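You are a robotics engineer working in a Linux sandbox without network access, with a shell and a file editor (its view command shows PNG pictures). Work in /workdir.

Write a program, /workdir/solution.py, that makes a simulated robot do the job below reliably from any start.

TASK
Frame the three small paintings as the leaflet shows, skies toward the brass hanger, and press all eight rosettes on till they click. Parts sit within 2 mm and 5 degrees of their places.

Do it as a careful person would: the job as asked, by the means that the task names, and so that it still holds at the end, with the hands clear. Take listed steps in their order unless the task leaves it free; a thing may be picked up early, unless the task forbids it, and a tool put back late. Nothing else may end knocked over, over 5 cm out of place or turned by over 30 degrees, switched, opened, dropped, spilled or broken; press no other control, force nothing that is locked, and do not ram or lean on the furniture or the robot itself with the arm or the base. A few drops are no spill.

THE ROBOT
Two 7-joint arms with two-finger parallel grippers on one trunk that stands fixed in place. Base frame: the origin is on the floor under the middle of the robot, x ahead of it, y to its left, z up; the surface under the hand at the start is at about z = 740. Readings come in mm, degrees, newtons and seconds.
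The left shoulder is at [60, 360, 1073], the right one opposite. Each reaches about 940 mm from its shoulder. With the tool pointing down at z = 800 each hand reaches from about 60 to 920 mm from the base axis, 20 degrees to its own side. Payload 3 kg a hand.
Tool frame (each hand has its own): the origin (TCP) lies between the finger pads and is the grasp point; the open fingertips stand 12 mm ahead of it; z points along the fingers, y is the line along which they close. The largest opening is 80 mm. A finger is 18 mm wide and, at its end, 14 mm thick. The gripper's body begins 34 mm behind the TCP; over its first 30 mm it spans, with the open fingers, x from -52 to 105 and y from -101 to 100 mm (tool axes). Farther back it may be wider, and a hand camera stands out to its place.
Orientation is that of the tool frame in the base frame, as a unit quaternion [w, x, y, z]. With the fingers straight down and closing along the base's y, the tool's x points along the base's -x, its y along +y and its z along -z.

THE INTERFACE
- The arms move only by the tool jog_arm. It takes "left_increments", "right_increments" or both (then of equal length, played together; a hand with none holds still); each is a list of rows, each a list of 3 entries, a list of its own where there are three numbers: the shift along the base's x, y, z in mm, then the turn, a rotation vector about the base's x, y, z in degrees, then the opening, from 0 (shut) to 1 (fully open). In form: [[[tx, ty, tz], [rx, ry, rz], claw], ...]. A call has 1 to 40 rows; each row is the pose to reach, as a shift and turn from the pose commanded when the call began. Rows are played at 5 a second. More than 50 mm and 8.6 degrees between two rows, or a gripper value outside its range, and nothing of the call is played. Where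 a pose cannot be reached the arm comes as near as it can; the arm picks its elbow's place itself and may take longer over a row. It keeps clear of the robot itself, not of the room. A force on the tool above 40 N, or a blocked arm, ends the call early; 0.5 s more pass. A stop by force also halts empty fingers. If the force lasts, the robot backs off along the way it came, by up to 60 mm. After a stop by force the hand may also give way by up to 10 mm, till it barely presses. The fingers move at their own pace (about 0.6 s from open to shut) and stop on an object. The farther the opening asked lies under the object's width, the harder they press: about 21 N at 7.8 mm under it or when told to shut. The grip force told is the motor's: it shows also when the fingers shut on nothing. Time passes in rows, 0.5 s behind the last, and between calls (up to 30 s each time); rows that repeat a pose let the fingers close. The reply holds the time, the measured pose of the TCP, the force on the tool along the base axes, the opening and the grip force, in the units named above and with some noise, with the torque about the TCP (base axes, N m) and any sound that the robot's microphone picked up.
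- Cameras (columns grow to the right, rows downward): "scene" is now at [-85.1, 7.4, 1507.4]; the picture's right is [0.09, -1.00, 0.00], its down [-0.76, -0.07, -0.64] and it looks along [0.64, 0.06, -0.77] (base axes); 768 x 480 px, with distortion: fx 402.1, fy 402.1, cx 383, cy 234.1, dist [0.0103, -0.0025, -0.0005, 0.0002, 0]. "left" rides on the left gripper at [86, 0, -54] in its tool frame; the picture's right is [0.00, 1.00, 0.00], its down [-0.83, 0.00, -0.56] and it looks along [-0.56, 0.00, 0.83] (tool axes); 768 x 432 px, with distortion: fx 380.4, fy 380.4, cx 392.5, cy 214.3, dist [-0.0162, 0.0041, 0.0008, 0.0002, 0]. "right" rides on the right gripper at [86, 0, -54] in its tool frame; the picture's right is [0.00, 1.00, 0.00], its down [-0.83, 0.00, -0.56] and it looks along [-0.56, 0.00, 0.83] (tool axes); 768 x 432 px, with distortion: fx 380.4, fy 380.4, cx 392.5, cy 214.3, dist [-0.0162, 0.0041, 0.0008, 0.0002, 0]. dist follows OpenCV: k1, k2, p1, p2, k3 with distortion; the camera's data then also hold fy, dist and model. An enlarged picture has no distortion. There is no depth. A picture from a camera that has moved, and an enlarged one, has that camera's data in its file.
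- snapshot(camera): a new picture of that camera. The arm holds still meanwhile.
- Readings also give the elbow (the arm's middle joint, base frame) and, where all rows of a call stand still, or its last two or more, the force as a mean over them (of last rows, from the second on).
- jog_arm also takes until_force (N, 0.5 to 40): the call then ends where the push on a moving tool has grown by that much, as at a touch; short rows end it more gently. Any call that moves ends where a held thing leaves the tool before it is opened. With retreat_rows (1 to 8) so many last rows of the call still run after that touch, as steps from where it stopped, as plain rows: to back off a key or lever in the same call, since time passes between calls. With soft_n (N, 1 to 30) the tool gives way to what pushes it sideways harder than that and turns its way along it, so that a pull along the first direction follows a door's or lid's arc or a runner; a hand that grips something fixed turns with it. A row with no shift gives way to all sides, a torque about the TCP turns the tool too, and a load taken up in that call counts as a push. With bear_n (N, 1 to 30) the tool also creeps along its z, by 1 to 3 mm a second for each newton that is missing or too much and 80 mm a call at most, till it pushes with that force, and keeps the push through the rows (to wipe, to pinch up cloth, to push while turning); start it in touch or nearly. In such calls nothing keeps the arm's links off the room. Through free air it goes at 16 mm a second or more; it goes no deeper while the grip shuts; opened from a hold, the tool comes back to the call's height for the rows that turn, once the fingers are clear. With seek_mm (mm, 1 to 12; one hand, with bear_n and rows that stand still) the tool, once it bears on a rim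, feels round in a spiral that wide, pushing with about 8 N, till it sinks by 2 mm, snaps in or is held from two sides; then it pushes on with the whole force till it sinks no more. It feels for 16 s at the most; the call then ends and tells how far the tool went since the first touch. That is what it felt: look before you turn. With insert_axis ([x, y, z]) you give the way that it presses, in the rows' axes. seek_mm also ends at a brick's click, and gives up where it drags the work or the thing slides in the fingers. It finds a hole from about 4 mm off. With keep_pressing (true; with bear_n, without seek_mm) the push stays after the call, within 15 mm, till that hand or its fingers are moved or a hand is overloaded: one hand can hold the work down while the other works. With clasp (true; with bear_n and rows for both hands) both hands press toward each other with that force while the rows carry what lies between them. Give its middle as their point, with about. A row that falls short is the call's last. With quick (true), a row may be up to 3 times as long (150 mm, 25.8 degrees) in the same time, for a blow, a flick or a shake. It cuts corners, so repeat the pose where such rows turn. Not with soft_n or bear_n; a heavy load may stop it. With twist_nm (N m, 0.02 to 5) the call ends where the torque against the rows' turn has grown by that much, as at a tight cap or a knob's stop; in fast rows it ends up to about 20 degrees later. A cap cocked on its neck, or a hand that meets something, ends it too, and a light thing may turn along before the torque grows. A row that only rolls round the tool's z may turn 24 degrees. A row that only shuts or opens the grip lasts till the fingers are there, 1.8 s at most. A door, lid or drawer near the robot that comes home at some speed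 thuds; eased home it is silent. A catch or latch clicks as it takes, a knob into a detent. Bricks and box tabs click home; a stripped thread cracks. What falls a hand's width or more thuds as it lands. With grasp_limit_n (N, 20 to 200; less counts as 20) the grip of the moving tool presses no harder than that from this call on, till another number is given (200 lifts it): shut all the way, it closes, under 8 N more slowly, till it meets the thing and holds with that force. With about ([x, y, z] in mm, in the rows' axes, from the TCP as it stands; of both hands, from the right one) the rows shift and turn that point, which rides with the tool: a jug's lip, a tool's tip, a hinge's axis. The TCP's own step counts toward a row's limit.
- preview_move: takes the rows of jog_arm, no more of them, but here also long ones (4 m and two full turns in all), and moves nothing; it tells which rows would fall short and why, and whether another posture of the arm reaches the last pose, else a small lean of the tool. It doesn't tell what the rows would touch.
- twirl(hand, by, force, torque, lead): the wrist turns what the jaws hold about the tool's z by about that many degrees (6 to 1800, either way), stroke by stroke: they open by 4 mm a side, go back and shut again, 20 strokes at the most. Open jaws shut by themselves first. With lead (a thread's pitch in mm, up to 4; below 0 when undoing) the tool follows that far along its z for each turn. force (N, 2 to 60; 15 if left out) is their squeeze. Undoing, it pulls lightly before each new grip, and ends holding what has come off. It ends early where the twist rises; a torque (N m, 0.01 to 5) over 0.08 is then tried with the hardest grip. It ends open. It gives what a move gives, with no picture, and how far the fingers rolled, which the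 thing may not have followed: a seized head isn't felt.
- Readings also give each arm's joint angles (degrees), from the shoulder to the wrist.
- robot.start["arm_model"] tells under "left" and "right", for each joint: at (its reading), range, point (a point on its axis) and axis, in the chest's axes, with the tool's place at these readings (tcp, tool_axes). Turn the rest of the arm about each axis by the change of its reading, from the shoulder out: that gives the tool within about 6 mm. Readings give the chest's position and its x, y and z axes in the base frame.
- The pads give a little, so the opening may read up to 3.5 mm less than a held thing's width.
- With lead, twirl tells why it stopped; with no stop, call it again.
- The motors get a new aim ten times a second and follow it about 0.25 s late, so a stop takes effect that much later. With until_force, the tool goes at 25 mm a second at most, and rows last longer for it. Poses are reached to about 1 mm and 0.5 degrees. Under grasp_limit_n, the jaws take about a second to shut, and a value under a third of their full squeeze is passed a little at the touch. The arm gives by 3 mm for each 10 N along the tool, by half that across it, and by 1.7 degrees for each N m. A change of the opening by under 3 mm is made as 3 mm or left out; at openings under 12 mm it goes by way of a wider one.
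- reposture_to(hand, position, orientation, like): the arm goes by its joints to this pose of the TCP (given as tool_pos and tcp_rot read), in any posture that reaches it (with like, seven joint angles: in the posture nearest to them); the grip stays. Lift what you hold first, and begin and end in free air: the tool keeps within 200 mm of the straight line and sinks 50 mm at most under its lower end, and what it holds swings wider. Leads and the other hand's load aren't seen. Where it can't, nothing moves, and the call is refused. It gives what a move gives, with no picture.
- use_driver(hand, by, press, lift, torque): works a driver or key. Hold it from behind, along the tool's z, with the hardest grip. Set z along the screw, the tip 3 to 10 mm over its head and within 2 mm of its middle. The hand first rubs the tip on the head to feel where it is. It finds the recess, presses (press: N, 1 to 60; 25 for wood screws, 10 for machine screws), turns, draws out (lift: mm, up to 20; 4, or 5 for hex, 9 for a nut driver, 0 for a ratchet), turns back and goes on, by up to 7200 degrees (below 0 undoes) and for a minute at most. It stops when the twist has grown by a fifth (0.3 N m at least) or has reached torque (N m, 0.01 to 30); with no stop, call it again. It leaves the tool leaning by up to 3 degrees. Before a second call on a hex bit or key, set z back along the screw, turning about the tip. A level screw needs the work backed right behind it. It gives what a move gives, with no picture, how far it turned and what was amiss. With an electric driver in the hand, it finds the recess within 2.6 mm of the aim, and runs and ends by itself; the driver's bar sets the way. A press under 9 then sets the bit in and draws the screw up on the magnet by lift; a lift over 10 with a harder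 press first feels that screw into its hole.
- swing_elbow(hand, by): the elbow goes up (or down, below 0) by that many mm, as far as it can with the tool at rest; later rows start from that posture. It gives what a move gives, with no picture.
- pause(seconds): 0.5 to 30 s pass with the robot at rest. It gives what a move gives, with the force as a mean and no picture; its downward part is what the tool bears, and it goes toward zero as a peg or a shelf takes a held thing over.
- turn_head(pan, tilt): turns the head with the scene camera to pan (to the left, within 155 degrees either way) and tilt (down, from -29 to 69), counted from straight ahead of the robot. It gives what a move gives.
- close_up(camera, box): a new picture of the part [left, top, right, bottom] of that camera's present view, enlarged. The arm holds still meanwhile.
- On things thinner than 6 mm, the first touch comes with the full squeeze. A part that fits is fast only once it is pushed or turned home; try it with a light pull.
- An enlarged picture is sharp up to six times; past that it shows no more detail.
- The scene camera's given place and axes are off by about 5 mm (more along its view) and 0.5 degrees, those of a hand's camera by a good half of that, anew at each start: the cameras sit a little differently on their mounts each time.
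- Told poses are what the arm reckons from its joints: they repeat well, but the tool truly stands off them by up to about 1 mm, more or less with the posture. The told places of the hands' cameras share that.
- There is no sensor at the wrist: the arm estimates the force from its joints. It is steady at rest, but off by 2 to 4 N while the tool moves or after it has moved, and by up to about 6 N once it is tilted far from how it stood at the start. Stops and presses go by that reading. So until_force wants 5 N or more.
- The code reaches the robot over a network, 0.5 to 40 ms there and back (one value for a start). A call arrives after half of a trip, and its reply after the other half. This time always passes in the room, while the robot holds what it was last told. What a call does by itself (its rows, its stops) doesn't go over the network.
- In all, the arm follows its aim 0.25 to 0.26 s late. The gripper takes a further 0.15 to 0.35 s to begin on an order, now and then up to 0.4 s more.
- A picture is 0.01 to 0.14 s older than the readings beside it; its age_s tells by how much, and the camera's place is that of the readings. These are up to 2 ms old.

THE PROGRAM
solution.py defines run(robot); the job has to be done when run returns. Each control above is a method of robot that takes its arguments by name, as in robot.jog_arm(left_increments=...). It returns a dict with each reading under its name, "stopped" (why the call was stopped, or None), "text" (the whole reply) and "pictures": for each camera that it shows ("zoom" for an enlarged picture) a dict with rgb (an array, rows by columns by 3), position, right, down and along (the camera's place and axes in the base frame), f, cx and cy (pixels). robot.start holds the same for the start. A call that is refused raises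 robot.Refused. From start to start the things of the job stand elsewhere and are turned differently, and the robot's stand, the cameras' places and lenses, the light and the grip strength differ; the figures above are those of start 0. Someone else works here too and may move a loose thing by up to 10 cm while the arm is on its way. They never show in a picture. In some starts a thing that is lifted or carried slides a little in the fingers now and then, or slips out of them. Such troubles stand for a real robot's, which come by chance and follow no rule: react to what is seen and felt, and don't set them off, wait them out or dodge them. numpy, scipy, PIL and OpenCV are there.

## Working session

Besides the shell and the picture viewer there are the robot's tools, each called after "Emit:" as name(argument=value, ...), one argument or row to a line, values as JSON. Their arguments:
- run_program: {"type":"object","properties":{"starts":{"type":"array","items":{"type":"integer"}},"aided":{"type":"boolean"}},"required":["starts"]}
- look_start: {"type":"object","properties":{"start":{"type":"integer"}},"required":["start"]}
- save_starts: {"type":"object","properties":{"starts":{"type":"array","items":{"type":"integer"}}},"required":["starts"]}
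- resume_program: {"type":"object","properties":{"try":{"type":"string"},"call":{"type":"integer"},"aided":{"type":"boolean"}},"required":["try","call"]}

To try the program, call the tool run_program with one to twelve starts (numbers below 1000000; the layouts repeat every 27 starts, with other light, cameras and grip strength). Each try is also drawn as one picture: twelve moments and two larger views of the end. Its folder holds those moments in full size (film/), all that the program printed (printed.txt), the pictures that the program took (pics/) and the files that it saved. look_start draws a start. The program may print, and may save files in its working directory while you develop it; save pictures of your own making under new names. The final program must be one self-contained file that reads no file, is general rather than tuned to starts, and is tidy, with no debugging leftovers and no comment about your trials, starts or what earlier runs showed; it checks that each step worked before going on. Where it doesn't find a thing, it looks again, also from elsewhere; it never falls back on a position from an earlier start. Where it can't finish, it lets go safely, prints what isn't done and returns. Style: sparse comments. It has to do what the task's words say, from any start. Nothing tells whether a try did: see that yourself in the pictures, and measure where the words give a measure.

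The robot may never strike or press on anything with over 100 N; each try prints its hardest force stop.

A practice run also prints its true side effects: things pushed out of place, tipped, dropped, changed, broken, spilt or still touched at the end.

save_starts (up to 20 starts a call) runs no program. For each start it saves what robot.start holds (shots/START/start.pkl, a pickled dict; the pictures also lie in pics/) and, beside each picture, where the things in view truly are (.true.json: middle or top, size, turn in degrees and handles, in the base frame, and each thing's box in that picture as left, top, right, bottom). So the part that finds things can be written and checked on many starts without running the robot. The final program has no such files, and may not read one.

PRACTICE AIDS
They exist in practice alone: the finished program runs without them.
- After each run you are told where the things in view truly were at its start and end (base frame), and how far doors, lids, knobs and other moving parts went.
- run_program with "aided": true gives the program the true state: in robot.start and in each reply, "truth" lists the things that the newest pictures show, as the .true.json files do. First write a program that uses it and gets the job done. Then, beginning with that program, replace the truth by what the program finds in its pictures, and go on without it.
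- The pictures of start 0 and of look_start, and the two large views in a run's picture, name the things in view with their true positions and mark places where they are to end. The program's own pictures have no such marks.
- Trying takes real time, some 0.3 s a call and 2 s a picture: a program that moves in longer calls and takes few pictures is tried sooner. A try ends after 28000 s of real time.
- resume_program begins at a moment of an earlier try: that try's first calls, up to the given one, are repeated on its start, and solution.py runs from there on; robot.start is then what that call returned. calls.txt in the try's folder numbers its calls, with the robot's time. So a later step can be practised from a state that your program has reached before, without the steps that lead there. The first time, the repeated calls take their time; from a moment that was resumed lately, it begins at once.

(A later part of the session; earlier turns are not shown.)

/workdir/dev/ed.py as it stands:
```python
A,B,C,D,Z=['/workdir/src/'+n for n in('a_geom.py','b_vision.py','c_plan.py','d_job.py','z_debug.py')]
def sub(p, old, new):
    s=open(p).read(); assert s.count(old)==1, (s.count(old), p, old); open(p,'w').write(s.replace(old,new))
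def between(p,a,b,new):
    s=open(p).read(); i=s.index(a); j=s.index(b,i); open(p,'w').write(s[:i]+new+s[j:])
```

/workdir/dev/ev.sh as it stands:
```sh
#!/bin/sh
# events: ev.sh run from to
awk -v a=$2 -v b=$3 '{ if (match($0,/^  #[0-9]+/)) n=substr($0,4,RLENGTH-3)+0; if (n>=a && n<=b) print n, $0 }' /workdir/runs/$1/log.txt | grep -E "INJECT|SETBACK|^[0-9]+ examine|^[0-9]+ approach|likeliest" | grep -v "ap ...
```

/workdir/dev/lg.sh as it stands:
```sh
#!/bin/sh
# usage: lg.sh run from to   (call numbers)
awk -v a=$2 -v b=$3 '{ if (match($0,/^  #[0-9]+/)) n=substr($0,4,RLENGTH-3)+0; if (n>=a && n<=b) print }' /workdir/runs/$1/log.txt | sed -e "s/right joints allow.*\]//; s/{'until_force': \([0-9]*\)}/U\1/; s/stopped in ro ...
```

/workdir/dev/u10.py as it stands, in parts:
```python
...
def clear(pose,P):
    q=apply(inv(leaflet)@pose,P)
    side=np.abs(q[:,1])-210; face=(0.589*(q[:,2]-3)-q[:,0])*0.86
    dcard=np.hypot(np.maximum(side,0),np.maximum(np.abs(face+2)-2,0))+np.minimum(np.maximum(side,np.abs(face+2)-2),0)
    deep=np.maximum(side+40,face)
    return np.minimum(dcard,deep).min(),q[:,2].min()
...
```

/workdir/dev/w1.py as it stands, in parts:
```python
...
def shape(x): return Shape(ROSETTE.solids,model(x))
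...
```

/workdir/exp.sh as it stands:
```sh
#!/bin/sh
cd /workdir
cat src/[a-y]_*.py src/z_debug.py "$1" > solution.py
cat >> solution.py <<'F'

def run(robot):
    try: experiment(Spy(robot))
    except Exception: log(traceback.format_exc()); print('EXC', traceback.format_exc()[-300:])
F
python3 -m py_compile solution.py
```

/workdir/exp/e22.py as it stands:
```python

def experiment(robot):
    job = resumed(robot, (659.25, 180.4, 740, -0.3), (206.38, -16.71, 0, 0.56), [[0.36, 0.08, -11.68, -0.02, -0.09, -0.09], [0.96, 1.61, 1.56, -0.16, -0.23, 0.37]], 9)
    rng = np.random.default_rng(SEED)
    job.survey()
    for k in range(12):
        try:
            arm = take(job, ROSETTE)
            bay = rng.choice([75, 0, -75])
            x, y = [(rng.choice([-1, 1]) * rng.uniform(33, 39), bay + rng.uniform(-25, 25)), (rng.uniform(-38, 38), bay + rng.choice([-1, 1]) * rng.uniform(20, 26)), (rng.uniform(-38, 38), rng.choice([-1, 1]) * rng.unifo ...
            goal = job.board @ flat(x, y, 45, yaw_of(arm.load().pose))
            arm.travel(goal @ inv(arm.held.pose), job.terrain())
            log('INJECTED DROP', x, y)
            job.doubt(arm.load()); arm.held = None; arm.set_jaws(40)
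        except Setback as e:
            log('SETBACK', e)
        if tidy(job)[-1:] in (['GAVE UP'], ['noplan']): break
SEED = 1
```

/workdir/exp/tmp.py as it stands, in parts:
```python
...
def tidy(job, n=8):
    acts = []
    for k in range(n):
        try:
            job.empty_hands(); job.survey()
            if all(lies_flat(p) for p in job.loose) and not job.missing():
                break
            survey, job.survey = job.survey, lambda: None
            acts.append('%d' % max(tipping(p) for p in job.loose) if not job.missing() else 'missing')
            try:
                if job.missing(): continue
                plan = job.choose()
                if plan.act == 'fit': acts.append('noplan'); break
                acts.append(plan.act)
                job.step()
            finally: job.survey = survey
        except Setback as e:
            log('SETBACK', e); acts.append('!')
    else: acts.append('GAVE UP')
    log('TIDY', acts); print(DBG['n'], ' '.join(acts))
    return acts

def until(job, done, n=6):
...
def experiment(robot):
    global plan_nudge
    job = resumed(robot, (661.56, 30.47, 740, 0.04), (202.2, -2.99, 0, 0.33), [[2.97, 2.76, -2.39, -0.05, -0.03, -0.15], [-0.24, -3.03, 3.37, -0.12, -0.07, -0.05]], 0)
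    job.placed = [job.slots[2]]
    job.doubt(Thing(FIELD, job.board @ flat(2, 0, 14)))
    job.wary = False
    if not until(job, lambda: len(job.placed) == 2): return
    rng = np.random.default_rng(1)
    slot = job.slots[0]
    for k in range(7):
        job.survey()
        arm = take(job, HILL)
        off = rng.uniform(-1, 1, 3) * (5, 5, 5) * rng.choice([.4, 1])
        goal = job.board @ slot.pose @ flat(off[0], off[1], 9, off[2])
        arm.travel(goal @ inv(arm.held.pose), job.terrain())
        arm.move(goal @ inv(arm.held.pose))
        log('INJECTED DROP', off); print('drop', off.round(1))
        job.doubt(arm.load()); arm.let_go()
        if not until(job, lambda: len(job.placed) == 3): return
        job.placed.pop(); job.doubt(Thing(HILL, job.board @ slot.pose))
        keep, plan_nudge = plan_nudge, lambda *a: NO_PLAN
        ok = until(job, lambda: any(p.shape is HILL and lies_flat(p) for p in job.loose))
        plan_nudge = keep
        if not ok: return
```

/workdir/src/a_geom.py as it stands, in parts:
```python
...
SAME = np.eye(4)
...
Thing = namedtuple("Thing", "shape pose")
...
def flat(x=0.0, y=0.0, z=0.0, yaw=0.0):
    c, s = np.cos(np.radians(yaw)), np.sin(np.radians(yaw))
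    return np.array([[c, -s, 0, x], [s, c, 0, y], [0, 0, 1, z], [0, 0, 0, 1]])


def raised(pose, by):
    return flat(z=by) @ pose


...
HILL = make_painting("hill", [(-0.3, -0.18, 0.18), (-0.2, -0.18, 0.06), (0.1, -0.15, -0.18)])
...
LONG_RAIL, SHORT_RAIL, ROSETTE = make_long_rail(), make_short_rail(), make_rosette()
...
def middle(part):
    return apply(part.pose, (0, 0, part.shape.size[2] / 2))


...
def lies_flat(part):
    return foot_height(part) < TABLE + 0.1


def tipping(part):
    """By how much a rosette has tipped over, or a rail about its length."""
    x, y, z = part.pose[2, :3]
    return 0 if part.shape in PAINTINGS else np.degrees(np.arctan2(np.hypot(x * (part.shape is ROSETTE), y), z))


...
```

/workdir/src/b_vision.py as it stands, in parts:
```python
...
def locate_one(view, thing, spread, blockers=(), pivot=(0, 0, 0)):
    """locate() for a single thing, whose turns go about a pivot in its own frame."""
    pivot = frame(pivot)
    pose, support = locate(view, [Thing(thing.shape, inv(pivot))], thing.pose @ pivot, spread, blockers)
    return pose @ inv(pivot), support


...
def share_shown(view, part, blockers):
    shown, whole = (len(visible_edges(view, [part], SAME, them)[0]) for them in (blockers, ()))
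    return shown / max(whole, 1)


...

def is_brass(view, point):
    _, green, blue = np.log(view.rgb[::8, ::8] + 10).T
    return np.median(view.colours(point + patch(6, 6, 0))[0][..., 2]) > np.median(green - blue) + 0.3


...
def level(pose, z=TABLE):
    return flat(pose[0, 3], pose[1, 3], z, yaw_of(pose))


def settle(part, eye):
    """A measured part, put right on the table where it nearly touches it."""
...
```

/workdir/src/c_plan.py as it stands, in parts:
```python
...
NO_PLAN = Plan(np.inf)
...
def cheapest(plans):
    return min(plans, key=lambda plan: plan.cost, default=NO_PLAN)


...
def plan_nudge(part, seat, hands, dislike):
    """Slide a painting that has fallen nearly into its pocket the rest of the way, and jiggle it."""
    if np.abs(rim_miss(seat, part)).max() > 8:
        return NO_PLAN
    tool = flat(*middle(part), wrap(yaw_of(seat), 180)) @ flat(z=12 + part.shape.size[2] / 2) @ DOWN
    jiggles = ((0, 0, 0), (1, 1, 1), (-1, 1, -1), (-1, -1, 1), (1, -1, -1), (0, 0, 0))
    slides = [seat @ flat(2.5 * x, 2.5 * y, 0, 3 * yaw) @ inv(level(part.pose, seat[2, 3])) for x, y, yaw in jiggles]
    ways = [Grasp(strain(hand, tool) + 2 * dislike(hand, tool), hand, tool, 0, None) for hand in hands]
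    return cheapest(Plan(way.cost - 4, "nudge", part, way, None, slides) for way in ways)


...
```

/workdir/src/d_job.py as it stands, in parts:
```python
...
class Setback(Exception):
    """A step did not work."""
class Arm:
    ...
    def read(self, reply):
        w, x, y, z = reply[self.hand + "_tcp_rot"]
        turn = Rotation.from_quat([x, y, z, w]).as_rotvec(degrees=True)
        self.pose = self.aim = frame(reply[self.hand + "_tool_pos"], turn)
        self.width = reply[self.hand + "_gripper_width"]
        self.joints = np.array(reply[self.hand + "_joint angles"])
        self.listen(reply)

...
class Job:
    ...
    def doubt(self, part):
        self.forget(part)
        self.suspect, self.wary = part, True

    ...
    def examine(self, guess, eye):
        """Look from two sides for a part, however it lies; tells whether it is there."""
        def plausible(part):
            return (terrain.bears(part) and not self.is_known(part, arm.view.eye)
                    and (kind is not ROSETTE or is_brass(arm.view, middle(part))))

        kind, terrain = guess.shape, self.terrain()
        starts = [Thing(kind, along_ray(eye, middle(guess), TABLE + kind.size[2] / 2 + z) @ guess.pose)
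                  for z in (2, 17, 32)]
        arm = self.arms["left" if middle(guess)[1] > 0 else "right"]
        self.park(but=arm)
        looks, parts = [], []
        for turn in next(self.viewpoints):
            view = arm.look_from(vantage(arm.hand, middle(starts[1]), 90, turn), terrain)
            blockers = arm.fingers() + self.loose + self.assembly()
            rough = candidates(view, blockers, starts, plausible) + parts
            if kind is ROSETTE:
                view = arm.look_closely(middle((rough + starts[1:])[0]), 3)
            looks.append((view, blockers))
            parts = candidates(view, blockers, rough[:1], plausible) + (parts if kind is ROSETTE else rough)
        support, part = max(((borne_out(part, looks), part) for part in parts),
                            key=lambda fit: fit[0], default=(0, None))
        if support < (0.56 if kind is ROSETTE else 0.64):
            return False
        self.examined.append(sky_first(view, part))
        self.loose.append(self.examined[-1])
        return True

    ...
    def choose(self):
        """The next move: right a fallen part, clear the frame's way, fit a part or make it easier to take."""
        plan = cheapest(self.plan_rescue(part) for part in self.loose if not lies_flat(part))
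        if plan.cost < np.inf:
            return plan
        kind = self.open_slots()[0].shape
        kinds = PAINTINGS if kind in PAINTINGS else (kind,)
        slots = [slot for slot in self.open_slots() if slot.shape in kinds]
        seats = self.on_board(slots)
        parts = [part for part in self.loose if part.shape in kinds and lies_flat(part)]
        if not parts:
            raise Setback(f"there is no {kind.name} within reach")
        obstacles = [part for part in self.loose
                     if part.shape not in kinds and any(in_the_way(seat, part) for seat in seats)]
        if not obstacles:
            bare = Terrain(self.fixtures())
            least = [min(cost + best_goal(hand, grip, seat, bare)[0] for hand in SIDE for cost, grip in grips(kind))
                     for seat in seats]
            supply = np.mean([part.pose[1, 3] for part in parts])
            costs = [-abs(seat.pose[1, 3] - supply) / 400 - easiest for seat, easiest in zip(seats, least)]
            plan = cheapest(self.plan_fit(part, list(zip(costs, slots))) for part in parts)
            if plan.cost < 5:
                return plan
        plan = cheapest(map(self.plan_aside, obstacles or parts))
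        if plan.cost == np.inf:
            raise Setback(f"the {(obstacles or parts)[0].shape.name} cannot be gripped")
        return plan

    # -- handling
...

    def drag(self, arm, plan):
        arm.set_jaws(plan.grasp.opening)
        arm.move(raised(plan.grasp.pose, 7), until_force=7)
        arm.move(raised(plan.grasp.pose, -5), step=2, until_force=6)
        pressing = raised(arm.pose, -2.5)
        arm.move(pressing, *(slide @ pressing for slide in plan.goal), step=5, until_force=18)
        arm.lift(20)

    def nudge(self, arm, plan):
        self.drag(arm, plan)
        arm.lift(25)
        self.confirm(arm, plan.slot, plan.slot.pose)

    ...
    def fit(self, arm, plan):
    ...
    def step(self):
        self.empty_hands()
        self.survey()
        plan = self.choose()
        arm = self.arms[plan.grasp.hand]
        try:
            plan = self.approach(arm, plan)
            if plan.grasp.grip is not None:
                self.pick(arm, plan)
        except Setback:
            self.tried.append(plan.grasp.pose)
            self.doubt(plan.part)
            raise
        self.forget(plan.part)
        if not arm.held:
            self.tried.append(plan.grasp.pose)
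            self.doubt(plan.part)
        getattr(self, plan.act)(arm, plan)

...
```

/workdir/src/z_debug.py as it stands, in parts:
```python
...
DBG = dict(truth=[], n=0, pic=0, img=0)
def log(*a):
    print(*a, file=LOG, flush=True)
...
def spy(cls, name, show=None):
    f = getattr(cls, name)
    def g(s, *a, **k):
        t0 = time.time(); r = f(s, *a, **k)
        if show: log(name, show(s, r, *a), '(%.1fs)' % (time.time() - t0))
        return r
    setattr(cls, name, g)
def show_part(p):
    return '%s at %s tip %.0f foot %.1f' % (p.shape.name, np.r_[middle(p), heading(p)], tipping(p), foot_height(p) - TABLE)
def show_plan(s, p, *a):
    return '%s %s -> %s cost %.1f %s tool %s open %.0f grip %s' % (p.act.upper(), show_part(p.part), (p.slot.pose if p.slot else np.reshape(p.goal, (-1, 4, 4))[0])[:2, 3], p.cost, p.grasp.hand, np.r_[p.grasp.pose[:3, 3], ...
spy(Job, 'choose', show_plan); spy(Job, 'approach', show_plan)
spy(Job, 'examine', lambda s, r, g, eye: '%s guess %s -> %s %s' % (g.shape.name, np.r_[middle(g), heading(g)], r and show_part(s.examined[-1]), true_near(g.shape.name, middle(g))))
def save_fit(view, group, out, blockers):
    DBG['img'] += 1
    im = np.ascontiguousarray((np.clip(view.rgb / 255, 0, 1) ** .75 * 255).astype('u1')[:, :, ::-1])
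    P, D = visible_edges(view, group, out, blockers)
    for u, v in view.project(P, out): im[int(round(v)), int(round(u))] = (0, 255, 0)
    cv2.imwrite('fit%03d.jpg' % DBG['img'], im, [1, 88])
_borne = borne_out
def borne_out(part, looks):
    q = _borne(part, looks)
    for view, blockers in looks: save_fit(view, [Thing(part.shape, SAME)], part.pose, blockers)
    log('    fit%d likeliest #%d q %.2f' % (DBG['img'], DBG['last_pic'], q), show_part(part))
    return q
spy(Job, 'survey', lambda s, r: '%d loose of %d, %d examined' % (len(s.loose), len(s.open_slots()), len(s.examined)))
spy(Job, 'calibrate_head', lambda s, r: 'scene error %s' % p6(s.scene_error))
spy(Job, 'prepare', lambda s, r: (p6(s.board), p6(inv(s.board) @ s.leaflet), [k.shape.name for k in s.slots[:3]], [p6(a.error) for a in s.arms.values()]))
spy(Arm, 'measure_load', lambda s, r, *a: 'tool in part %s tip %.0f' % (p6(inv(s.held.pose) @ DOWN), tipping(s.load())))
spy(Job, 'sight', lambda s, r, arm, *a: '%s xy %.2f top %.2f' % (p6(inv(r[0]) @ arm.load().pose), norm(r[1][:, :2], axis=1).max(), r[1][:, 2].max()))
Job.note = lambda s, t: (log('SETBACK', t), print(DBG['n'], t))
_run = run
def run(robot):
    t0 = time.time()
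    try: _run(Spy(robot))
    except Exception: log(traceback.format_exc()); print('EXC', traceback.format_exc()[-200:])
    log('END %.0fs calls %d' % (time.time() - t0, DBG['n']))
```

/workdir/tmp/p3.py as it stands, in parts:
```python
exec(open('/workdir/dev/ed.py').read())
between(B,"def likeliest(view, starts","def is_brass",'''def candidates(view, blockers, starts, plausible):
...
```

```bash
cd /workdir && sh dev/lg.sh 031_start31 3 58 190 | grep -v "^ #.* n2[0-9] " | cut -c1-200; sh dev/ev.sh 031_start31 80 160
```

```text
 #7 jog_ l n8 [ 67.06 -134.22 -32.2 ] -> [655.3, 34.8, 851.4] w 80.1 F [-0.5, -0.4, 0.2] t 188.6 
 #9 jog_ l n15 [10.38 4.42 0.1 ] -> [666.3, 39.3, 851.6] w 80.1 F [-0.5, -0.5, 0.4] t 193.1 
 fit3 likeliest #10 q 0.82 field painting at [662.26 30.63 752.14 0.16] tip 0 foot 9.5
 fit5 likeliest #10 q 0.76 field painting at [662.49 31.85 750.7 0.11] tip 0 foot 12.5
 fit7 likeliest #10 q 0.59 field painting at [663.08 29.4 757.66 -2. ] tip 0 foot 27.1
 fit9 likeliest #10 q 0.63 field painting at [661.51 27.1 750.73 0.16] tip 0 foot 12.6
 fit11 likeliest #10 q 0.49 field painting at [663.46 33.43 756.23 0.48] tip 0 foot 23.9
 fit13 likeliest #10 q 0.82 field painting at [662.34 30.85 752.53 0.3 ] tip 0 foot 10.3
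 fit15 likeliest #10 q 0.67 field painting at [662.92 32.88 751.79 -0.08] tip 0 foot 14.7
 fit17 likeliest #10 q 0.60 field painting at [663.1 29.5 757.8 -2.27] tip 0 foot 27.4
 fit19 likeliest #10 q 0.64 field painting at [661.54 27.36 751.21 0.29] tip 0 foot 13.5
 fit21 likeliest #10 q 0.48 field painting at [667.68 37.61 771.52 0.13] tip 0 foot 38.3
 fit23 likeliest #10 q 0.85 field painting at [662.12 30.87 752.59 -0.04] tip 0 foot 9.5
 fit25 likeliest #10 q 0.54 field painting at [655.58 31.63 756.17 -3.69] tip 0 foot 23.6
 fit27 likeliest #10 q 0.52 field painting at [657.36 32.24 753.83 -1.1 ] tip 0 foot 18.8
 fit29 likeliest #10 q 0.68 field painting at [657.94 31.62 752.71 1.53] tip 0 foot 16.6
 fit31 likeliest #10 q 0.72 field painting at [661.16 30.82 751.1 -0.08] tip 0 foot 13.4
 fit33 likeliest #10 q 0.85 field painting at [662.24 30.85 752.42 -0.04] tip 0 foot 9.4
 fit35 likeliest #10 q 0.52 field painting at [653.66 32.66 771.67 -2.21] tip 0 foot 36.2
 fit37 likeliest #10 q 0.50 field painting at [662.1 31.48 749.18 -0.31] tip 0 foot 9.4
 fit39 likeliest #10 q 0.81 field painting at [659.9 31.23 752.06 1.13] tip 0 foot 15.2
 fit41 likeliest #10 q 0.48 field painting at [656.73 32.58 767.01 0.62] tip 0 foot 31.0
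examine field painting guess [663.56 30.47 758.5 0.04] -> field painting at [662.24 30.85 752.42 -0.04] tip 0 foot 9.4 truth [662.0, 30.0, 752.0] yaw -90.0 tilt 2 z [746.0, 758.0] (16.9s)
 #11 jog_ l n2 [0. 0. 8.4] -> [666.5, 39.0, 860.6] w 80.1 F [-0.4, -0.3, 0.5] t 195.9 
 #13 jog_ l n8 [-68.7 133. 30.4] -> [349.8, 649.8, 999.8] w 80.1 F [-0.6, -1.1, -0.6] t 203.8 
 #14 repo l n1 0 -> [350.0, 649.8, 1000.3] w 80.1 F [-0.6, -1.3, -0.5] t 205.1 
survey 16 loose of 16, 1 examined (33.6s)
choose NUDGE field painting at [662.24 30.85 752.42 -0.04] tip 0 foot 9.4 -> [0. 0.] cost -4.0 left tool [662.24 30.85 768.92 0.04] open 0 grip [0. 0. 0.04] (0.6s)
 #16 jog_ l n9 [ 75.64 -150.25 -38.28] -> [661.8, 30.6, 839.7] w 80.1 F [-0.8, -0.5, -0.2] t 213.8 
 fit42 inspect field painting q 0.84 d [-1.2 -0.34 0.47 -0.11 -2.34 0.11] at [661.35 30.53 748.36 0.07] truth [662.0, 30.0, 752.0] yaw -90.0 tilt 2 z [746.0, 758.0]
 #18 jog_ l n5 [ -0.77 -0.1 -50.35] -> [661.3, 30.2, 788.7] w 39.9 F [0.1, -0.2, 0.2] t 216.4 
 #19 jog_ l n2 [-0.27 0.3 0.65] U8 -> [661.2, 31.2, 790.0] w 39.9 F [0.4, -0.5, -1.2] t 217.3 
 fit43 approach field painting q 0.74 d [ 2.01 0.05 -1.17 -0.25 1.81 -0.1 ] at [663.29 30.56 747.32 -0.04] truth [662.0, 30.0, 752.0] yaw -90.0 tilt 2 z [746.0, 758.0]
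approach NUDGE field painting at [661.03 30.5 752.85 0.05] tip 0 foot 11.4 -> [0. 0.] cost -4.0 left tool [662.18 30.6 769.35 0.04] open 0 grip [0. 0. 0.04] (16.2s)
 #21 jog_ l n3 [0.17 0.7 0.65] -> [661.2, 31.2, 790.0] w 0.0 F [0.3, -0.5, -1.2] t 218.6 
 #22 jog_ l n2 [ 0.98 -0.6 -13.65] U7 -> [662.3, 31.4, 776.4] w 0.0 F [0.7, -1.1, -0.7] t 219.9 
 #23 jog_ l n8 [ 0. 0. -12.] U6 -> [662.5, 31.1, 769.4] w 0.0 F [0.3, -1.6, -0.4] t 221.9 TOUCH
 #24 jog_ l n9 [ 0.22 -0.06 -2.5 ] U18 -> [663.3, 29.5, 769.4] w 0.0 F [1.4, -2.7, 6.1] t 224.3 
 #25 jog_ l n2 [ 0.58 -1.54 22.5 ] -> [662.9, 30.2, 788.5] w 0.0 F [0.3, -0.4, -0.4] t 225.2 
 #26 jog_ l n2 [ 0. 0. 25.] -> [662.8, 30.1, 813.7] w 0.0 F [-0.2, -1.2, -0.1] t 226.2 
 #27 jog_ l n4 [ 0. 0. 15.] -> [662.7, 30.1, 829.3] w 80.1 F [-0.5, -0.8, -0.7] t 227.5 
 fit44 measure_board board q 0.90 d [-0.46 -0.23 0.33 0.11 0.1 0.07] at [661.1 30.24 740.33 0.11] 
 fit45 looks_seated field painting q 0.75 d [ 1.61 0.33 1.78 0.03 -1.72 0.08] at [662.73 30.56 748.1 0.19] truth [662.0, 30.0, 752.0] yaw -90.0 tilt 2 z [746.0, 758.0]
 #29 jog_ l n7 [-9.49 4.47 6.7 ] -> [653.7, 34.4, 836.1] w 80.1 F [-1.5, -0.5, -0.7] t 229.7 
 fit46 measure_board board q 0.86 d [-0.38 -0.11 0.09 0.09 -0.01 -0.01] at [660.72 30.13 740.09 0.1 ] 
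 fit47 looks_seated field painting q 0.83 d [ 1.7 0.57 1.66 0.18 -1.8 0.09] at [662.42 30.68 747.75 0.2 ] truth [662.0, 30.0, 752.0] yaw -90.0 tilt 2 z [746.0, 758.0]
SETBACK the field painting does not sit right
 #31 jog_ l n2 [ 0. 0. 23.9] -> [653.9, 34.4, 859.7] w 80.1 F [-0.4, -0.7, -0.9] t 230.8 
 #33 jog_ l n8 [-65.9 134.8 30.4] -> [350.2, 650.1, 999.9] w 80.1 F [-0.1, -1.1, -0.9] t 238.8 
 #37 jog_ l n8 [ 69.05 -134.1 -32.7 ] -> [665.2, 37.9, 851.5] w 80.1 F [-0.9, -1.6, -1.0] t 250.1 
 #39 jog_ l n13 [-9.5 -0.14 0. ] -> [655.8, 37.9, 851.7] w 80.1 F [-0.3, -0.8, -0.8] t 255.0 
 fit49 likeliest #40 q 0.88 field painting at [662.02 30.45 752. 0.23] tip 0 foot 9.3
 fit51 likeliest #40 q 0.70 field painting at [659.45 29.96 755.66 0.24] tip 0 foot 18.0
 fit53 likeliest #40 q 0.49 field painting at [656.97 34.42 757.92 -2.96] tip 0 foot 27.2
 fit55 likeliest #40 q 0.49 field painting at [664.24 35.24 763.32 4.92] tip 0 foot 33.0
 fit57 likeliest #40 q 0.43 field painting at [658.99 32.07 755.13 1.92] tip 0 foot 21.5
 fit59 likeliest #40 q 0.88 field painting at [659.76 31.54 754.45 0.68] tip 0 foot 13.8
 fit61 likeliest #40 q 0.75 field painting at [660.72 30.93 762.07 -1.15] tip 0 foot 26.7
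 fit63 likeliest #40 q 0.60 field painting at [658.64 32.38 768.4 0.01] tip 0 foot 38.0
 fit65 likeliest #40 q 0.64 field painting at [662.88 30.62 749.5 0.45] tip 0 foot 10.1
 fit67 likeliest #40 q 0.66 field painting at [661.17 34.26 765.39 0.58] tip 0 foot 31.3
 fit69 likeliest #40 q 0.80 field painting at [661.9 30.4 751.34 0.01] tip 0 foot 8.5
 fit71 likeliest #40 q 0.90 field painting at [664.4 31.88 754.49 -0.6 ] tip 0 foot 10.8
 fit73 likeliest #40 q 0.61 field painting at [662.24 32.69 754.04 0.04] tip 0 foot 19.4
 fit75 likeliest #40 q 0.55 field painting at [665.51 29.31 760.64 4.6 ] tip 0 foot 33.2
 fit77 likeliest #40 q 0.39 field painting at [667.26 33.63 766.9 -11.46] tip 0 foot 46.1
 fit79 likeliest #40 q 0.79 field painting at [661.96 30.48 751.51 0.11] tip 0 foot 8.7
 fit81 likeliest #40 q 0.70 field painting at [662.37 29.91 759.03 -0.62] tip 0 foot 24.8
 fit83 likeliest #40 q 0.60 field painting at [662.65 33.47 769.39 -1.49] tip 0 foot 37.3
 fit85 likeliest #40 q 0.73 field painting at [661.79 29.51 754.11 -0.38] tip 0 foot 14.6
 fit87 likeliest #40 q 0.61 field painting at [661.37 30.81 763.92 4.62] tip 0 foot 39.6
examine field painting guess [661.03 30.5 752.85 0.05] -> field painting at [664.4 31.88 754.49 -0.6 ] tip 0 foot 10.8 truth [662.0, 30.0, 752.0] yaw -90.0 tilt 2 z [746.0, 758.0] (20.2s)
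 #41 jog_ l n2 [0. 0. 8.3] -> [655.6, 37.7, 859.1] w 80.1 F [-1.0, -1.4, -1.2] t 258.0 
 #43 jog_ l n8 [-66.9 133.3 30.7] -> [350.2, 649.2, 999.9] w 80.1 F [-0.9, -1.6, -0.9] t 265.9 
survey 16 loose of 16, 1 examined (44.0s)
choose NUDGE field painting at [664.4 31.88 754.49 -0.6 ] tip 0 foot 10.8 -> [0. 0.] cost -1.0 right tool [664.4 31.88 770.99 0.1 ] open 0 grip [0. 0. 0.1] (0.7s)
 #45 jog_ r n11 [ 89.6 194.58 -45.11] -> [664.4, 31.6, 841.5] w 79.8 F [-0.8, -1.4, 0.3] t 275.1 
 fit88 inspect field painting q 0.83 d [-1.77 -1.98 -1.69 -1.24 -4.24 0.7 ] at [662.96 29.95 748.27 0.05] truth [662.0, 30.0, 752.0] yaw -90.0 tilt 2 z [746.0, 758.0]
 #47 jog_ r n5 [ -1.78 -1.64 -52.24] -> [662.7, 29.9, 789.0] w 39.9 F [-2.9, -0.6, 2.6] t 277.8 
 #48 jog_ r n2 [-0.08 0.06 0.26] U8 -> [662.6, 29.9, 789.2] w 39.9 F [-2.2, -1.4, 2.1] t 278.8 
 fit89 approach field painting q 0.85 d [ 1.14 -0.22 0.25 0.27 2.65 0.26] at [663.87 29.76 748.6 0.32] truth [662.0, 30.0, 752.0] yaw -90.0 tilt 2 z [746.0, 758.0]
approach NUDGE field painting at [662.62 29.96 752.76 0.05] tip 0 foot 11.5 -> [0. 0.] cost -1.0 right tool [664.07 29.74 769.26 0.1 ] open 0 grip [0. 0. 0.1] (15.0s)
 #50 jog_ r n3 [-0.02 -0.06 -0.06] -> [662.7, 29.9, 789.2] w 0.0 F [-2.0, -1.2, 2.4] t 280.1 
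 #51 jog_ r n2 [ 1.37 -0.16 -12.94] U7 -> [663.7, 30.0, 776.6] w 0.0 F [-3.4, -2.5, 0.1] t 281.3 
 #52 jog_ r n8 [ 0. 0. -12.] U6 -> [663.7, 29.8, 769.6] w 0.0 F [-3.1, -4.3, 1.7] t 283.3 TOUCH
 #53 jog_ r n11 [-2.24 0.17 -2.5 ] U18 -> [661.8, 29.5, 767.9] w 0.0 F [-3.6, -3.9, 3.8] t 286.0 
 #54 jog_ r n2 [ 0.34 -0.47 20.8 ] -> [661.7, 29.1, 788.5] w 0.0 F [-1.6, -1.0, -1.3] t 287.0 
 #55 jog_ r n2 [ 0. 0. 25.] -> [661.8, 29.6, 813.1] w 0.0 F [-3.3, -1.5, -0.9] t 287.9 
 #56 jog_ r n4 [ 0. 0. 15.] -> [661.9, 29.6, 827.7] w 79.8 F [-2.8, -0.7, -1.1] t 289.3 
 fit90 measure_board board q 0.90 d [ 2.12 -0.28 0.65 -0.04 -0.02 -0.06] at [662.84 29.85 740.65 0.04] 
 fit91 looks_seated field painting q 0.83 d [ 0.08 0.6 -0.43 -0.01 -0.12 0.03] at [662.91 30.45 746.22 0.07] truth [660.0, 31.0, 750.0] yaw -90.0 tilt 0 z [746.0, 755.0]
 #58 jog_ r n3 [ 0. 0. 32.3] -> [661.2, 29.3, 860.0] w 79.8 F [-2.6, -3.4, -1.0] t 290.6 
84 fit97 likeliest #85 q 0.8 hill painting at [668.9 109.3 752.7 -3.0] tip 0 foot 8.5
84 fit99 likeliest #85 q 0.6 hill painting at [669.6 109.4 753.7 -3.8] tip 0 foot 18.6
84 fit101 likeliest #85 q 0.6 hill painting at [659.9 107.9 760.9 -1.4] tip 0 foot 23.4
84 fit103 likeliest #85 q 0.6 hill painting at [665.8 110.2 753.5 -1.3] tip 0 foot 18.2
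84 fit105 likeliest #85 q 0.3 hill painting at [653.9 110.0 756.9 -5.0] tip 0 foot 25.3
84 fit107 likeliest #85 q 0.8 hill painting at [668.9 109.3 752.6 -2.9] tip 0 foot 8.4
84 fit109 likeliest #85 q 0.7 hill painting at [668.6 108.3 757.7 -1.4] tip 0 foot 19.1
84 fit111 likeliest #85 q 0.4 hill painting at [634.8 116.8 778.3 -1.9] tip 0 foot 47.2
84 fit113 likeliest #85 q 0.4 hill painting at [635.7 112.0 775.4 0.1] tip 0 foot 38.9
84 fit115 likeliest #85 q 0.6 hill painting at [663.8 108.2 759.4 -1.2] tip 0 foot 24.8
84 fit117 likeliest #85 q 0.8 hill painting at [668.1 109.4 753.0 -2.7] tip 0 foot 9.3
84 fit119 likeliest #85 q 0.8 hill painting at [668. 107.7 754.4 -2.8] tip 0 foot 14.0
84 fit121 likeliest #85 q 0.5 hill painting at [659.9 110.2 753.6 0.1] tip 0 foot 18.5
84 fit123 likeliest #85 q 0.6 hill painting at [660.4 110.2 750.9 -2.4] tip 0 foot 13.1
84 fit125 likeliest #85 q 0.5 hill painting at [659.8 108.1 760.7 -6.4] tip 0 foot 33.3
84 fit127 likeliest #85 q 0.8 hill painting at [668.1 110.0 753.3 -3.2] tip 0 foot 9.7
84 fit129 likeliest #85 q 0.5 hill painting at [660.7 112.8 770.2 -5.4] tip 0 foot 41.2
84 fit131 likeliest #85 q 0.5 hill painting at [661.9 113.5 762.2 0.8] tip 0 foot 26.1
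84 fit133 likeliest #85 q 0.6 hill painting at [667.9 106.0 747.0 -2.8] tip 0 foot 5.1
84 fit135 likeliest #85 q 0.4 hill painting at [661.7 112.8 770.5 0.8] tip 0 foot 43.9
84 examine hill painting guess [680. 113. 744.5 0. ] -> hill painting at [668.9 109.3 752.6 -2.9] tip 0 foot 8.4 T [667.0, 109.0, 753.0] yaw -93.0 tilt 0 z [749.0, 758.0]
94 approach NUDGE hill painting at [668.6 109.4 753.0 -2.9] tip 0 foot 8.8 -> [ 0. 75.] cost -4.0 left tool [669.5 109.3 769.5 0.0] open 0 grip [0. 0. 0.0] 
104 SETBACK the hill painting does not sit right
114 fit143 likeliest #115 q 0.8 hill painting at [663.3 106.0 751.8 0.5] tip 0 foot 9.3
114 fit145 likeliest #115 q 0.7 hill painting at [663.5 106.2 748.6 -0.9] tip 0 foot 8.3
114 fit147 likeliest #115 q 0.7 hill painting at [662.3 103.3 752.0 1.6] tip 0 foot 15.2
114 fit149 likeliest #115 q 0.5 hill painting at [663.1 113.3 761.3 0.2] tip 0 foot 34.3
114 fit151 likeliest #115 q 0.6 hill painting at [661.9 107.8 756.2 1.1] tip 0 foot 23.8
114 fit153 likeliest #115 q 0.9 hill painting at [662.7 107.1 753.7 0.3] tip 0 foot 11.2
114 fit155 likeliest #115 q 0.7 hill painting at [662.3 103.4 752.0 1.6] tip 0 foot 15.3
114 fit157 likeliest #115 q 0.6 hill painting at [663.6 105.9 755.8 0.0] tip 0 foot 23.4
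114 fit159 likeliest #115 q 0.4 hill painting at [647.2 112.3 769.2 0.1] tip 0 foot 36.2
114 fit161 likeliest #115 q 0.4 hill painting at [650.1 112.6 769.5 0.9] tip 0 foot 28.2
114 fit163 likeliest #115 q 0.8 hill painting at [664.7 105.0 748.2 1.0] tip 0 foot 7.5
114 fit165 likeliest #115 q 0.7 hill painting at [661.5 105.5 750.2 -2.0] tip 0 foot 11.5
114 fit167 likeliest #115 q 0.6 hill painting at [660.9 105.8 751.5 1.0] tip 0 foot 14.1
114 fit169 likeliest #115 q 0.8 hill painting at [664.5 105.1 748.4 1.1 ] tip 0 foot 7.9
114 fit171 likeliest #115 q 0.5 hill painting at [657.1 107.2 757.2 -0.2] tip 0 foot 20.6
114 fit173 likeliest #115 q 0.5 hill painting at [654.0 109.2 758.7 -6.2] tip 0 foot 28.8
114 fit175 likeliest #115 q 0.7 hill painting at [659.8 106.3 752.6 0.1] tip 0 foot 11.5
114 fit177 likeliest #115 q 0.7 hill painting at [662.4 105.5 750.9 1.2] tip 0 foot 12.9
114 examine hill painting guess [668. 109. 744.5 0. ] -> hill painting at [662.7 107.1 753.7 0.3] tip 0 foot 11.2 T [663.0, 106.0, 752.0] yaw -90.0 tilt 2 z [746.0, 758.0
124 approach NUDGE hill painting at [664.6 106.1 750.8 0.6] tip 0 foot 8.2 -> [ 0. 75.] cost -1.0 left tool [665.2 105.9 767.3 0.0] open 0 grip [0. 0. 0.0] 
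142 fit183 likeliest #143 q 0.8 hill painting at [659.6 106.2 752.0 0.3] tip 0 foot 9.0
142 fit185 likeliest #143 q 0.6 hill painting at [659.6 109.0 752.8 -2.1] tip 0 foot 16.9
142 fit187 likeliest #143 q 0.3 hill painting at [651.4 113.9 763.4 -7.4] tip 0 foot 38.8
142 fit189 likeliest #143 q 0.5 hill painting at [657.3 105.0 752.4 3.9] tip 0 foot 15.9
142 fit191 likeliest #143 q 0.3 hill painting at [651.7 111.9 759.6 6.5] tip 0 foot 30.8
142 fit193 likeliest #143 q 0.8 hill painting at [661.1 105.5 750.3 0.1] tip 0 foot 6.1
142 fit195 likeliest #143 q 0.6 hill painting at [657.6 113.0 777.3 -0.3] tip 0 foot 33.5
142 fit197 likeliest #143 q 0.5 hill painting at [653.6 111.3 773.8 -4.2] tip 0 foot 43.2
142 fit199 likeliest #143 q 0.6 hill painting at [659.4 106.4 763.2 0.5] tip 0 foot 31.0
142 fit201 likeliest #143 q 0.6 hill painting at [657.7 112.9 772.9 1.3] tip 0 foot 41.8
142 fit203 likeliest #143 q 0.8 hill painting at [661.1 106.0 750.6 -0.6] tip 0 foot 6.8
142 fit205 likeliest #143 q 0.7 hill painting at [661.7 105.6 754.5 0.1] tip 0 foot 15.3
142 fit207 likeliest #143 q 0.4 hill painting at [663.8 107.7 763.5 -8.9] tip 0 foot 39.1
142 fit209 likeliest #143 q 0.4 hill painting at [661.2 111.0 755.4 -1.3 ] tip 0 foot 22.2
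142 fit211 likeliest #143 q 0.5 hill painting at [661.7 99.9 758.0 0.2] tip 0 foot 23.0
142 fit213 likeliest #143 q 0.8 hill painting at [661.6 106.7 751.8 0.0] tip 0 foot 7.8
142 fit215 likeliest #143 q 0.5 hill painting at [660.4 103.3 744.5 0.1] tip 0 foot 0.0
142 fit217 likeliest #143 q 0.7 hill painting at [661.7 105.5 754.4 0.1] tip 0 foot 15.2
142 fit219 likeliest #143 q 0.6 hill painting at [661.4 108.8 767.9 1.9] tip 0 foot 37.5
142 fit221 likeliest #143 q 0.7 hill painting at [660.7 105.7 759.4 -0.3] tip 0 foot 25.5
142 examine hill painting guess [661.5 105.2 750.5 0.1] -> hill painting at [661.1 105.5 750.3 0.1] tip 0 foot 6.1 T [660.0, 105.0, 750.0] yaw -90.0 tilt 0 z [746.0, 755.
152 approach SET_ASIDE hill painting at [661.5 105.8 750.5 0.1] tip 0 foot 6.2 -> [505. 25.] cost 1.9 left tool [651.6 108.3 762.2 0.1] open 67 grip [-10. 16.2 0. ] 
```

```bash
cd /workdir && cat > tmp/p4.py <<'EOF'
exec(open('/workdir/dev/ed.py').read())
sub(C,'''    slides = [seat @ flat(2.5 * x, 2.5 * y, 0, 3 * yaw) @ inv(level(part.pose, seat[2, 3])) for x, y, yaw in jiggles]
''','''    slides = [seat @ flat(4 * x, 4 * y, 0, 3 * yaw) @ inv(level(part.pose, seat[2, 3])) for x, y, yaw in jiggles]
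''')
sub(D,'''    def drag(self, arm, plan):
''','''    def drag(self, arm, plan, depth=2.5, step=5):
''')
sub(D,"pressing = raised(arm.pose, -2.5)","pressing = raised(arm.pose, -depth)")
sub(D,"for slide in plan.goal), step=5, until_force=18)","for slide in plan.goal), step=step, until_force=7 * depth)")
sub(D,"        self.drag(arm, plan)\n","        self.drag(arm, plan, depth=3.5, step=2.5)\n")
between(Z,"_borne = borne_out","spy(Job, 'survey'",'''_borne = borne_out
CANDS = []
def borne_out(part, looks):
    q = _borne(part, looks)
    CANDS.append((q, part, looks))
    return q
_examine = Job.examine
def examine(s, *a):
    CANDS.clear()
    r = _examine(s, *a)
    shown = []
    for q, part, looks in sorted(CANDS, key=lambda c: -c[0]):
        if len(shown) < 2 and all(norm(middle(part) - middle(o)) > 6 or abs(tipping(part) - tipping(o)) > 12 for o in shown):
            shown.append(part)
            for view, blockers in looks: save_fit(view, [Thing(part.shape, SAME)], part.pose, blockers)
            log('    fit%d likeliest #%d q %.2f' % (DBG['img'], DBG['last_pic'], q), show_part(part))
    return r
Job.examine = examine
''')
sub('/workdir/exp/e25.py',"ok = until(job, lambda: any(p.shape is HILL and lies_flat(p) for p in job.loose))","ok = until(job, lambda: any(p.shape is HILL and middle(p)[2] < 747.5 for p in job.loose))")
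EOF
python3 tmp/p4.py; cat exp/base.py exp/e25.py > exp/tmp.py && ./exp.sh exp/tmp.py
```

```text
(no output)
```

Emit:
resume_program(
  try="030_start31",
  call=88,
  aided=true,
)

```text
start 31: the program ran to its end; ended at 1097 s after 390 calls; force stops 0; side effects: none; picture: runs/032_start31/film.png
truly, at the start (base frame, mm): small hill painting middle [855.0, -315.0, 744.0], turned 170.0 degrees; small field painting middle [468.0, -70.0, 744.0], turned 52.0 degrees; small moor painting middle [727.0, -463.0, 744.0], turned -122.0 degrees; long frame rail middle [442.0, 258.0, 749.0], turned -95.0 degrees; long frame rail middle [622.0, 369.0, 749.0], turned -85.0 degrees; short frame rail middle [538.0, 373.0, 749.0], turned -108.0 degrees; short frame rail middle [860.0, 523.0, 749.0], turned 10.0 degrees; short frame rail middle [773.0, 301.0, 749.0], turned -4.0 degrees; short frame rail middle [871.0, 411.0, 749.0], turned -10.0 degrees; brass rosette middle [780.0, 91.0, 747.0], turned 171.0 degrees; brass rosette middle [542.0, -218.0, 747.0], turned 176.0 degrees; brass rosette middle [571.0, -257.0, 747.0], turned 23.0 degrees; brass rosette middle [402.0, -287.0, 747.0], turned -29.0 degrees; brass rosette middle [614.0, -279.0, 747.0], turned -55.0 degrees; brass rosette middle [570.0, -145.0, 747.0], turned -143.0 degrees; brass rosette middle [594.0, -373.0, 747.0], turned -135.0 degrees
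truly, at the end (base frame, mm): small hill painting middle [660.0, 106.0, 750.0], turned -90.0 degrees; small field painting middle [661.0, 30.0, 750.0], turned -90.0 degrees; small moor painting middle [660.0, -44.0, 750.0], turned -90.0 degrees; long frame rail middle [442.0, 258.0, 749.0], turned -95.0 degrees; long frame rail middle [622.0, 369.0, 749.0], turned -85.0 degrees; short frame rail middle [538.0, 373.0, 749.0], turned -108.0 degrees; short frame rail middle [860.0, 523.0, 749.0], turned 10.0 degrees; short frame rail middle [773.0, 301.0, 749.0], turned -4.0 degrees; short frame rail middle [871.0, 411.0, 749.0], turned -10.0 degrees; brass rosette middle [780.0, 91.0, 747.0], turned 171.0 degrees; brass rosette middle [542.0, -218.0, 747.0], turned 176.0 degrees; brass rosette middle [571.0, -257.0, 747.0], turned 23.0 degrees; brass rosette middle [402.0, -287.0, 747.0], turned -29.0 degrees; brass rosette middle [614.0, -279.0, 747.0], turned -55.0 degrees; brass rosette middle [570.0, -145.0, 747.0], turned -143.0 degrees; brass rosette middle [594.0, -373.0, 747.0], turned -135.0 degrees
28 nudge OK [855.0, -315.0, 744.0] yaw 170.0 tilt 0 z [740.0, 749.0] [661.0, 31.0, 750.0] yaw -90.0 tilt 0 z [746.0, 755.0]
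drop [ 0.1  4.5 -3.6]
74 nudge OK [660.0, 105.0, 750.0] yaw -90.0 tilt 0 z [746.0, 755.0] [661.0, 30.0, 750.0] yaw -90.0 tilt 0 z [746.0, 755.0]
103 set_aside OK [506.0, 27.0, 745.0] yaw 135.0 tilt 0 z [740.0, 749.0] [660.0, 31.0, 750.0] yaw -90.0 tilt 0 z [746.0, 755.0]
drop [-1.9 -0.8  3.3]
151 nudge OK [660.0, 106.0, 750.0] yaw -90.0 tilt 0 z [746.0, 755.0] [660.0, 31.0, 750.0] yaw -90.0 tilt 0 z [746.0, 755.0]
179 set_aside OK [506.0, 26.0, 745.0] yaw 135.0 tilt 0 z [740.0, 749.0] [660.0, 31.0, 750.0] yaw -90.0 tilt 0 z [746.0, 755.0]
drop [-0.9  0.5 -4.7]
258 set_aside fit OK [660.0, 105.0, 750.0] yaw -90.0 tilt 0 z [746.0, 755.0] [661.0, 29.0, 750.0] yaw -90.0 tilt 0 z [746.0, 755.0]
288 set_aside OK [506.0, 27.0, 745.0] yaw 135.0 tilt 0 z [740.0, 749.0] [661.0, 31.0, 750.0] yaw -90.0 tilt 0 z [746.0, 755.0]
drop [ 0.4 -1.7  2.9]
365 set_aside fit OK [660.0, 106.0, 750.0] yaw -90.0 tilt 0 z [746.0, 755.0] [661.0, 30.0, 750.0] yaw -90.0 tilt 0 z [746.0, 755.0]
390 ! ! ! ! ! ! FAILED [660.0, 106.0, 750.0] yaw -90.0 tilt 0 z [746.0, 755.0] [661.0, 30.0, 750.0] yaw -90.0 tilt 0 z [746.0, 755.0]
```

```bash
cd /workdir && sh dev/ev.sh 032_start31 195 240; sh dev/ev.sh 032_start31 305 400; grep -E "^survey|^choose" runs/032_start31/log.txt | tail -8 | cut -c1-200
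```

```text
197 INJECTED DROP [-0.9 0.5 -4.7]
208 examine hill painting guess [676. 109. 744.5 -9. ] -> hill painting at [662.6 106.8 753.5 -4.3] tip 0 foot 9.4 T [662.0, 106.0, 754.0] yaw -94.0 tilt 0 z [749.0, 758.
208 fit51 likeliest #209 q 0.9 hill painting at [662.6 106.8 753.5 -4.3] tip 0 foot 9.4
208 fit53 likeliest #209 q 0.6 hill painting at [666.5 107.7 747.0 -4.6] tip 0 foot 5.1
218 approach SET_ASIDE hill painting at [663.8 106.8 752.9 -4.3 ] tip 0 foot 8.6 -> [505. 25.] cost 1.9 left tool [644.2 108.1 764.6 -4.3 ] open 65 grip [-20. 16.2 0. ] 
306 INJECTED DROP [ 0.3 -1.7 2.8]
317 examine hill painting guess [680. 105. 744.5 0. ] -> hill painting at [663.5 103.8 753.6 3.4] tip 0 foot 12.5 T [663.0, 103.0, 753.0] yaw -87.0 tilt 4 z [746.0, 761.0
317 fit81 likeliest #318 q 0.9 hill painting at [663.5 103.8 753.6 3.4] tip 0 foot 12.5
317 fit83 likeliest #318 q 0.6 hill painting at [665.3 106.7 763.1 6.2] tip 0 foot 29.3
327 approach SET_ASIDE hill painting at [664.1 104.1 753.1 3.3] tip 0 foot 11.7 -> [505. 25.] cost 1.4 left tool [684.0 105.8 765.4 3.2] open 69 grip [20. 16.2 0. ] 
375 examine hill painting guess [668. 109. 744.5 0. ] -> hill painting at [661.3 102.6 749.8 0.3] tip 0 foot 6.7 T [660.0, 106.0, 750.0] yaw -90.0 tilt 0 z [746.0, 755.0]
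375 fit98 likeliest #376 q 0.8 hill painting at [661.3 102.6 749.8 0.3] tip 0 foot 6.7
375 fit100 likeliest #376 q 0.6 hill painting at [658.7 106.3 754.6 -1.4] tip 0 foot 20.6
380 SETBACK there is no hill painting within reach
380 SETBACK there is no hill painting within reach
380 SETBACK there is no hill painting within reach
380 SETBACK there is no hill painting within reach
380 SETBACK there is no hill painting within reach
380 SETBACK there is no hill painting within reach
survey 15 loose of 15, 0 examined (8.6s)
choose FIT hill painting at [ 507.44   27.16  744.5  -135.09] tip 0 foot 0.0 -> [ 0. 75.] cost 0.1 left tool [ 507.44   27.16  756.2  -135.09] open 74 grip [ 0.  16.2  0. ] (0.7s)
survey 15 loose of 15, 1 examined (22.3s)
survey 15 loose of 15, 1 examined (11.0s)
survey 15 loose of 15, 1 examined (16.8s)
survey 15 loose of 15, 1 examined (21.4s)
survey 15 loose of 15, 1 examined (17.2s)
survey 15 loose of 15, 1 examined (13.6s)
```

```bash
cd /workdir && cat > tmp/p5.py <<'EOF'
exec(open('/workdir/dev/ed.py').read())
between(B,"def borne_out(part, looks):","def is_brass",'''def borne_out(part, looks):
    """The support for a fit over several (view, blockers) looks, and the part as the clearest one shows it."""
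    kind = part.shape
    spread = (4, 4, 4, 5, 5, 19) if kind is ROSETTE else (2, 2, 2, 1.5, 1.5, 1.5)
    poses, supports = zip(*(locate_one(view, part, spread, blockers, (0, 0, kind.size[2] / 2))
                            for view, blockers in looks))
    shares = np.array([share_shown(view, part, blockers) + 1e-6 for view, blockers in looks])
    clearest = np.argmax(supports * shares ** 0.5)
    return (np.average(supports, weights=shares) * shares.max() ** 0.5,
            settle(Thing(kind, poses[clearest]), looks[clearest][0].eye))


''')
sub(D,'''        support, part = max(((borne_out(part, looks), part) for part in parts),
                            key=lambda fit: fit[0], default=(0, None))
''','''        support, part = max((borne_out(part, looks) for part in parts), key=lambda fit: fit[0], default=(0, None))
''')
sub(Z,'''    q = _borne(part, looks)
    CANDS.append((q, part, looks))
    return q
''','''    q, part = _borne(part, looks)
    CANDS.append((q, part, looks))
    return q, part
''')
sub(D,'''        if not parts:
            raise Setback(f"there is no {kind.name} within reach")
''','''        if not parts:
            return NO_PLAN
''')
sub(D,'''        plan = cheapest(map(self.plan_aside, obstacles or parts))
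        if plan.cost == np.inf:
            raise Setback(f"the {(obstacles or parts)[0].shape.name} cannot be gripped")
        return plan
''','''        return cheapest(map(self.plan_aside, obstacles or parts))
''')
sub(D,'''        plan = self.choose()
        arm =''','''        plan = self.choose()
        if plan.cost == np.inf:
            if self.examined:
                self.doubt(self.examined[0])
            raise Setback("the next part is not to be seen or cannot be gripped")
        arm =''')
sub(Z,"def show_plan(s, p, *a):\n","def show_plan(s, p, *a):\n    if p.cost == np.inf: return 'NO PLAN'\n")
sub('/workdir/exp/base.py',"if plan.act == 'fit':","if plan.act in ('fit', None):")
EOF
python3 tmp/p5.py; cat exp/base.py exp/e22.py > exp/tmp.py && ./exp.sh exp/tmp.py; head -3 runs/022_start7/calls.txt; cat runs/022_start7/printed.txt; grep -n "resum" runs/022_start7/*.txt | head -3; ls runs/022_start7 | grep -v fit; grep -n "^survey" runs/030_start34/log.txt | sed -n 11,14p; grep ^prepare runs/030_start34/log.txt
```

```text
1 4.0 s jog_arm
2 9.8 s jog_arm
3 10.5 s jog_arm
first [533.0, 46.0, 774.0] 23.2
shut 18.1
pressed 755.2 753.0 [531.0, 53.0, 747.0] 0
[531.0, 53.0, 747.0] 0
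shut 0.0
calls.txt
film
film.png
log.txt
pics
printed.txt
solution.py
truth.pkl
437:survey 9 loose of 9, 1 examined (5.6s)
473:survey 8 loose of 8, 0 examined (5.1s)
507:survey 7 loose of 7, 0 examined (5.0s)
542:survey 6 loose of 6, 0 examined (5.0s)
prepare (array([659.24, 180.93, 740.  ,   0.  ,   0.  ,  -0.04]), array([205.66, -17.09,   0.  ,   0.  ,   0.  ,   0.57]), ['hill painting', 'field painting', 'moor painting'], [array([ 0.01,  1.66, -1.82, -0.06,  0.06,  0.03]), array([ 0.09,  0.86,  1.  , -0.11,  0.04,  0.21])]) (50.8s)
```

```bash
cd /workdir && sed -n 468,474p runs/030_start34/log.txt | cut -c1-120; sed -i 's/job = resumed(robot, (659.25.*/job = resumed(robot, (659.24, 180.93, 740, -0.04), (205.66, -17.09, 0, 0.57), [[0.01, 1.66, -1.82, -0.06, 0.06, 0.03], [0.09, 0.86, 1.0, -0.11, 0.04, 0.21]], 9)/; s/SEED = 1/SEED = 5/' exp/e22.py; cat exp/base.py exp/e22.py > exp/tmp.py && ./exp.sh exp/tmp.py
```

```text
    fit136 measure_board board q 0.90 d [0.23 0.16 0.79 0.08 0.16 0.03] at [658.47 180.23 740.79  -0.03] 
    fit137 looks_seated short rail q 0.94 d [-0.14 -0.03 -0.32 -0.24 -0.13  0.03] at [658.4  292.68 749.63   0.  ] truth
  #339 jog_ l n2 [ 0.   0.  29.4]  -> [658.9, 292.6, 859.9] w 79.6 F [0.0, 1.7, -1.7] t 540.0 
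  #340 jog_ l n25 [-308.9  357.4  140.1]  -> [349.5, 649.7, 1000.1] w 79.6 F [-1.6, 0.0, -0.6] t 545.6 
  #341 repo l n1 0  -> [349.6, 650.3, 999.9] w 79.6 F [-0.3, 0.0, -1.1] t 547.0 
survey 8 loose of 8, 0 examined (5.1s)
choose FIT rosette at [524.  173.  746.7   0. ] tip 0 foot 0.0 -> [-50.  112.5] cost -0.9 left tool [524. 173. 755.  -0.
```

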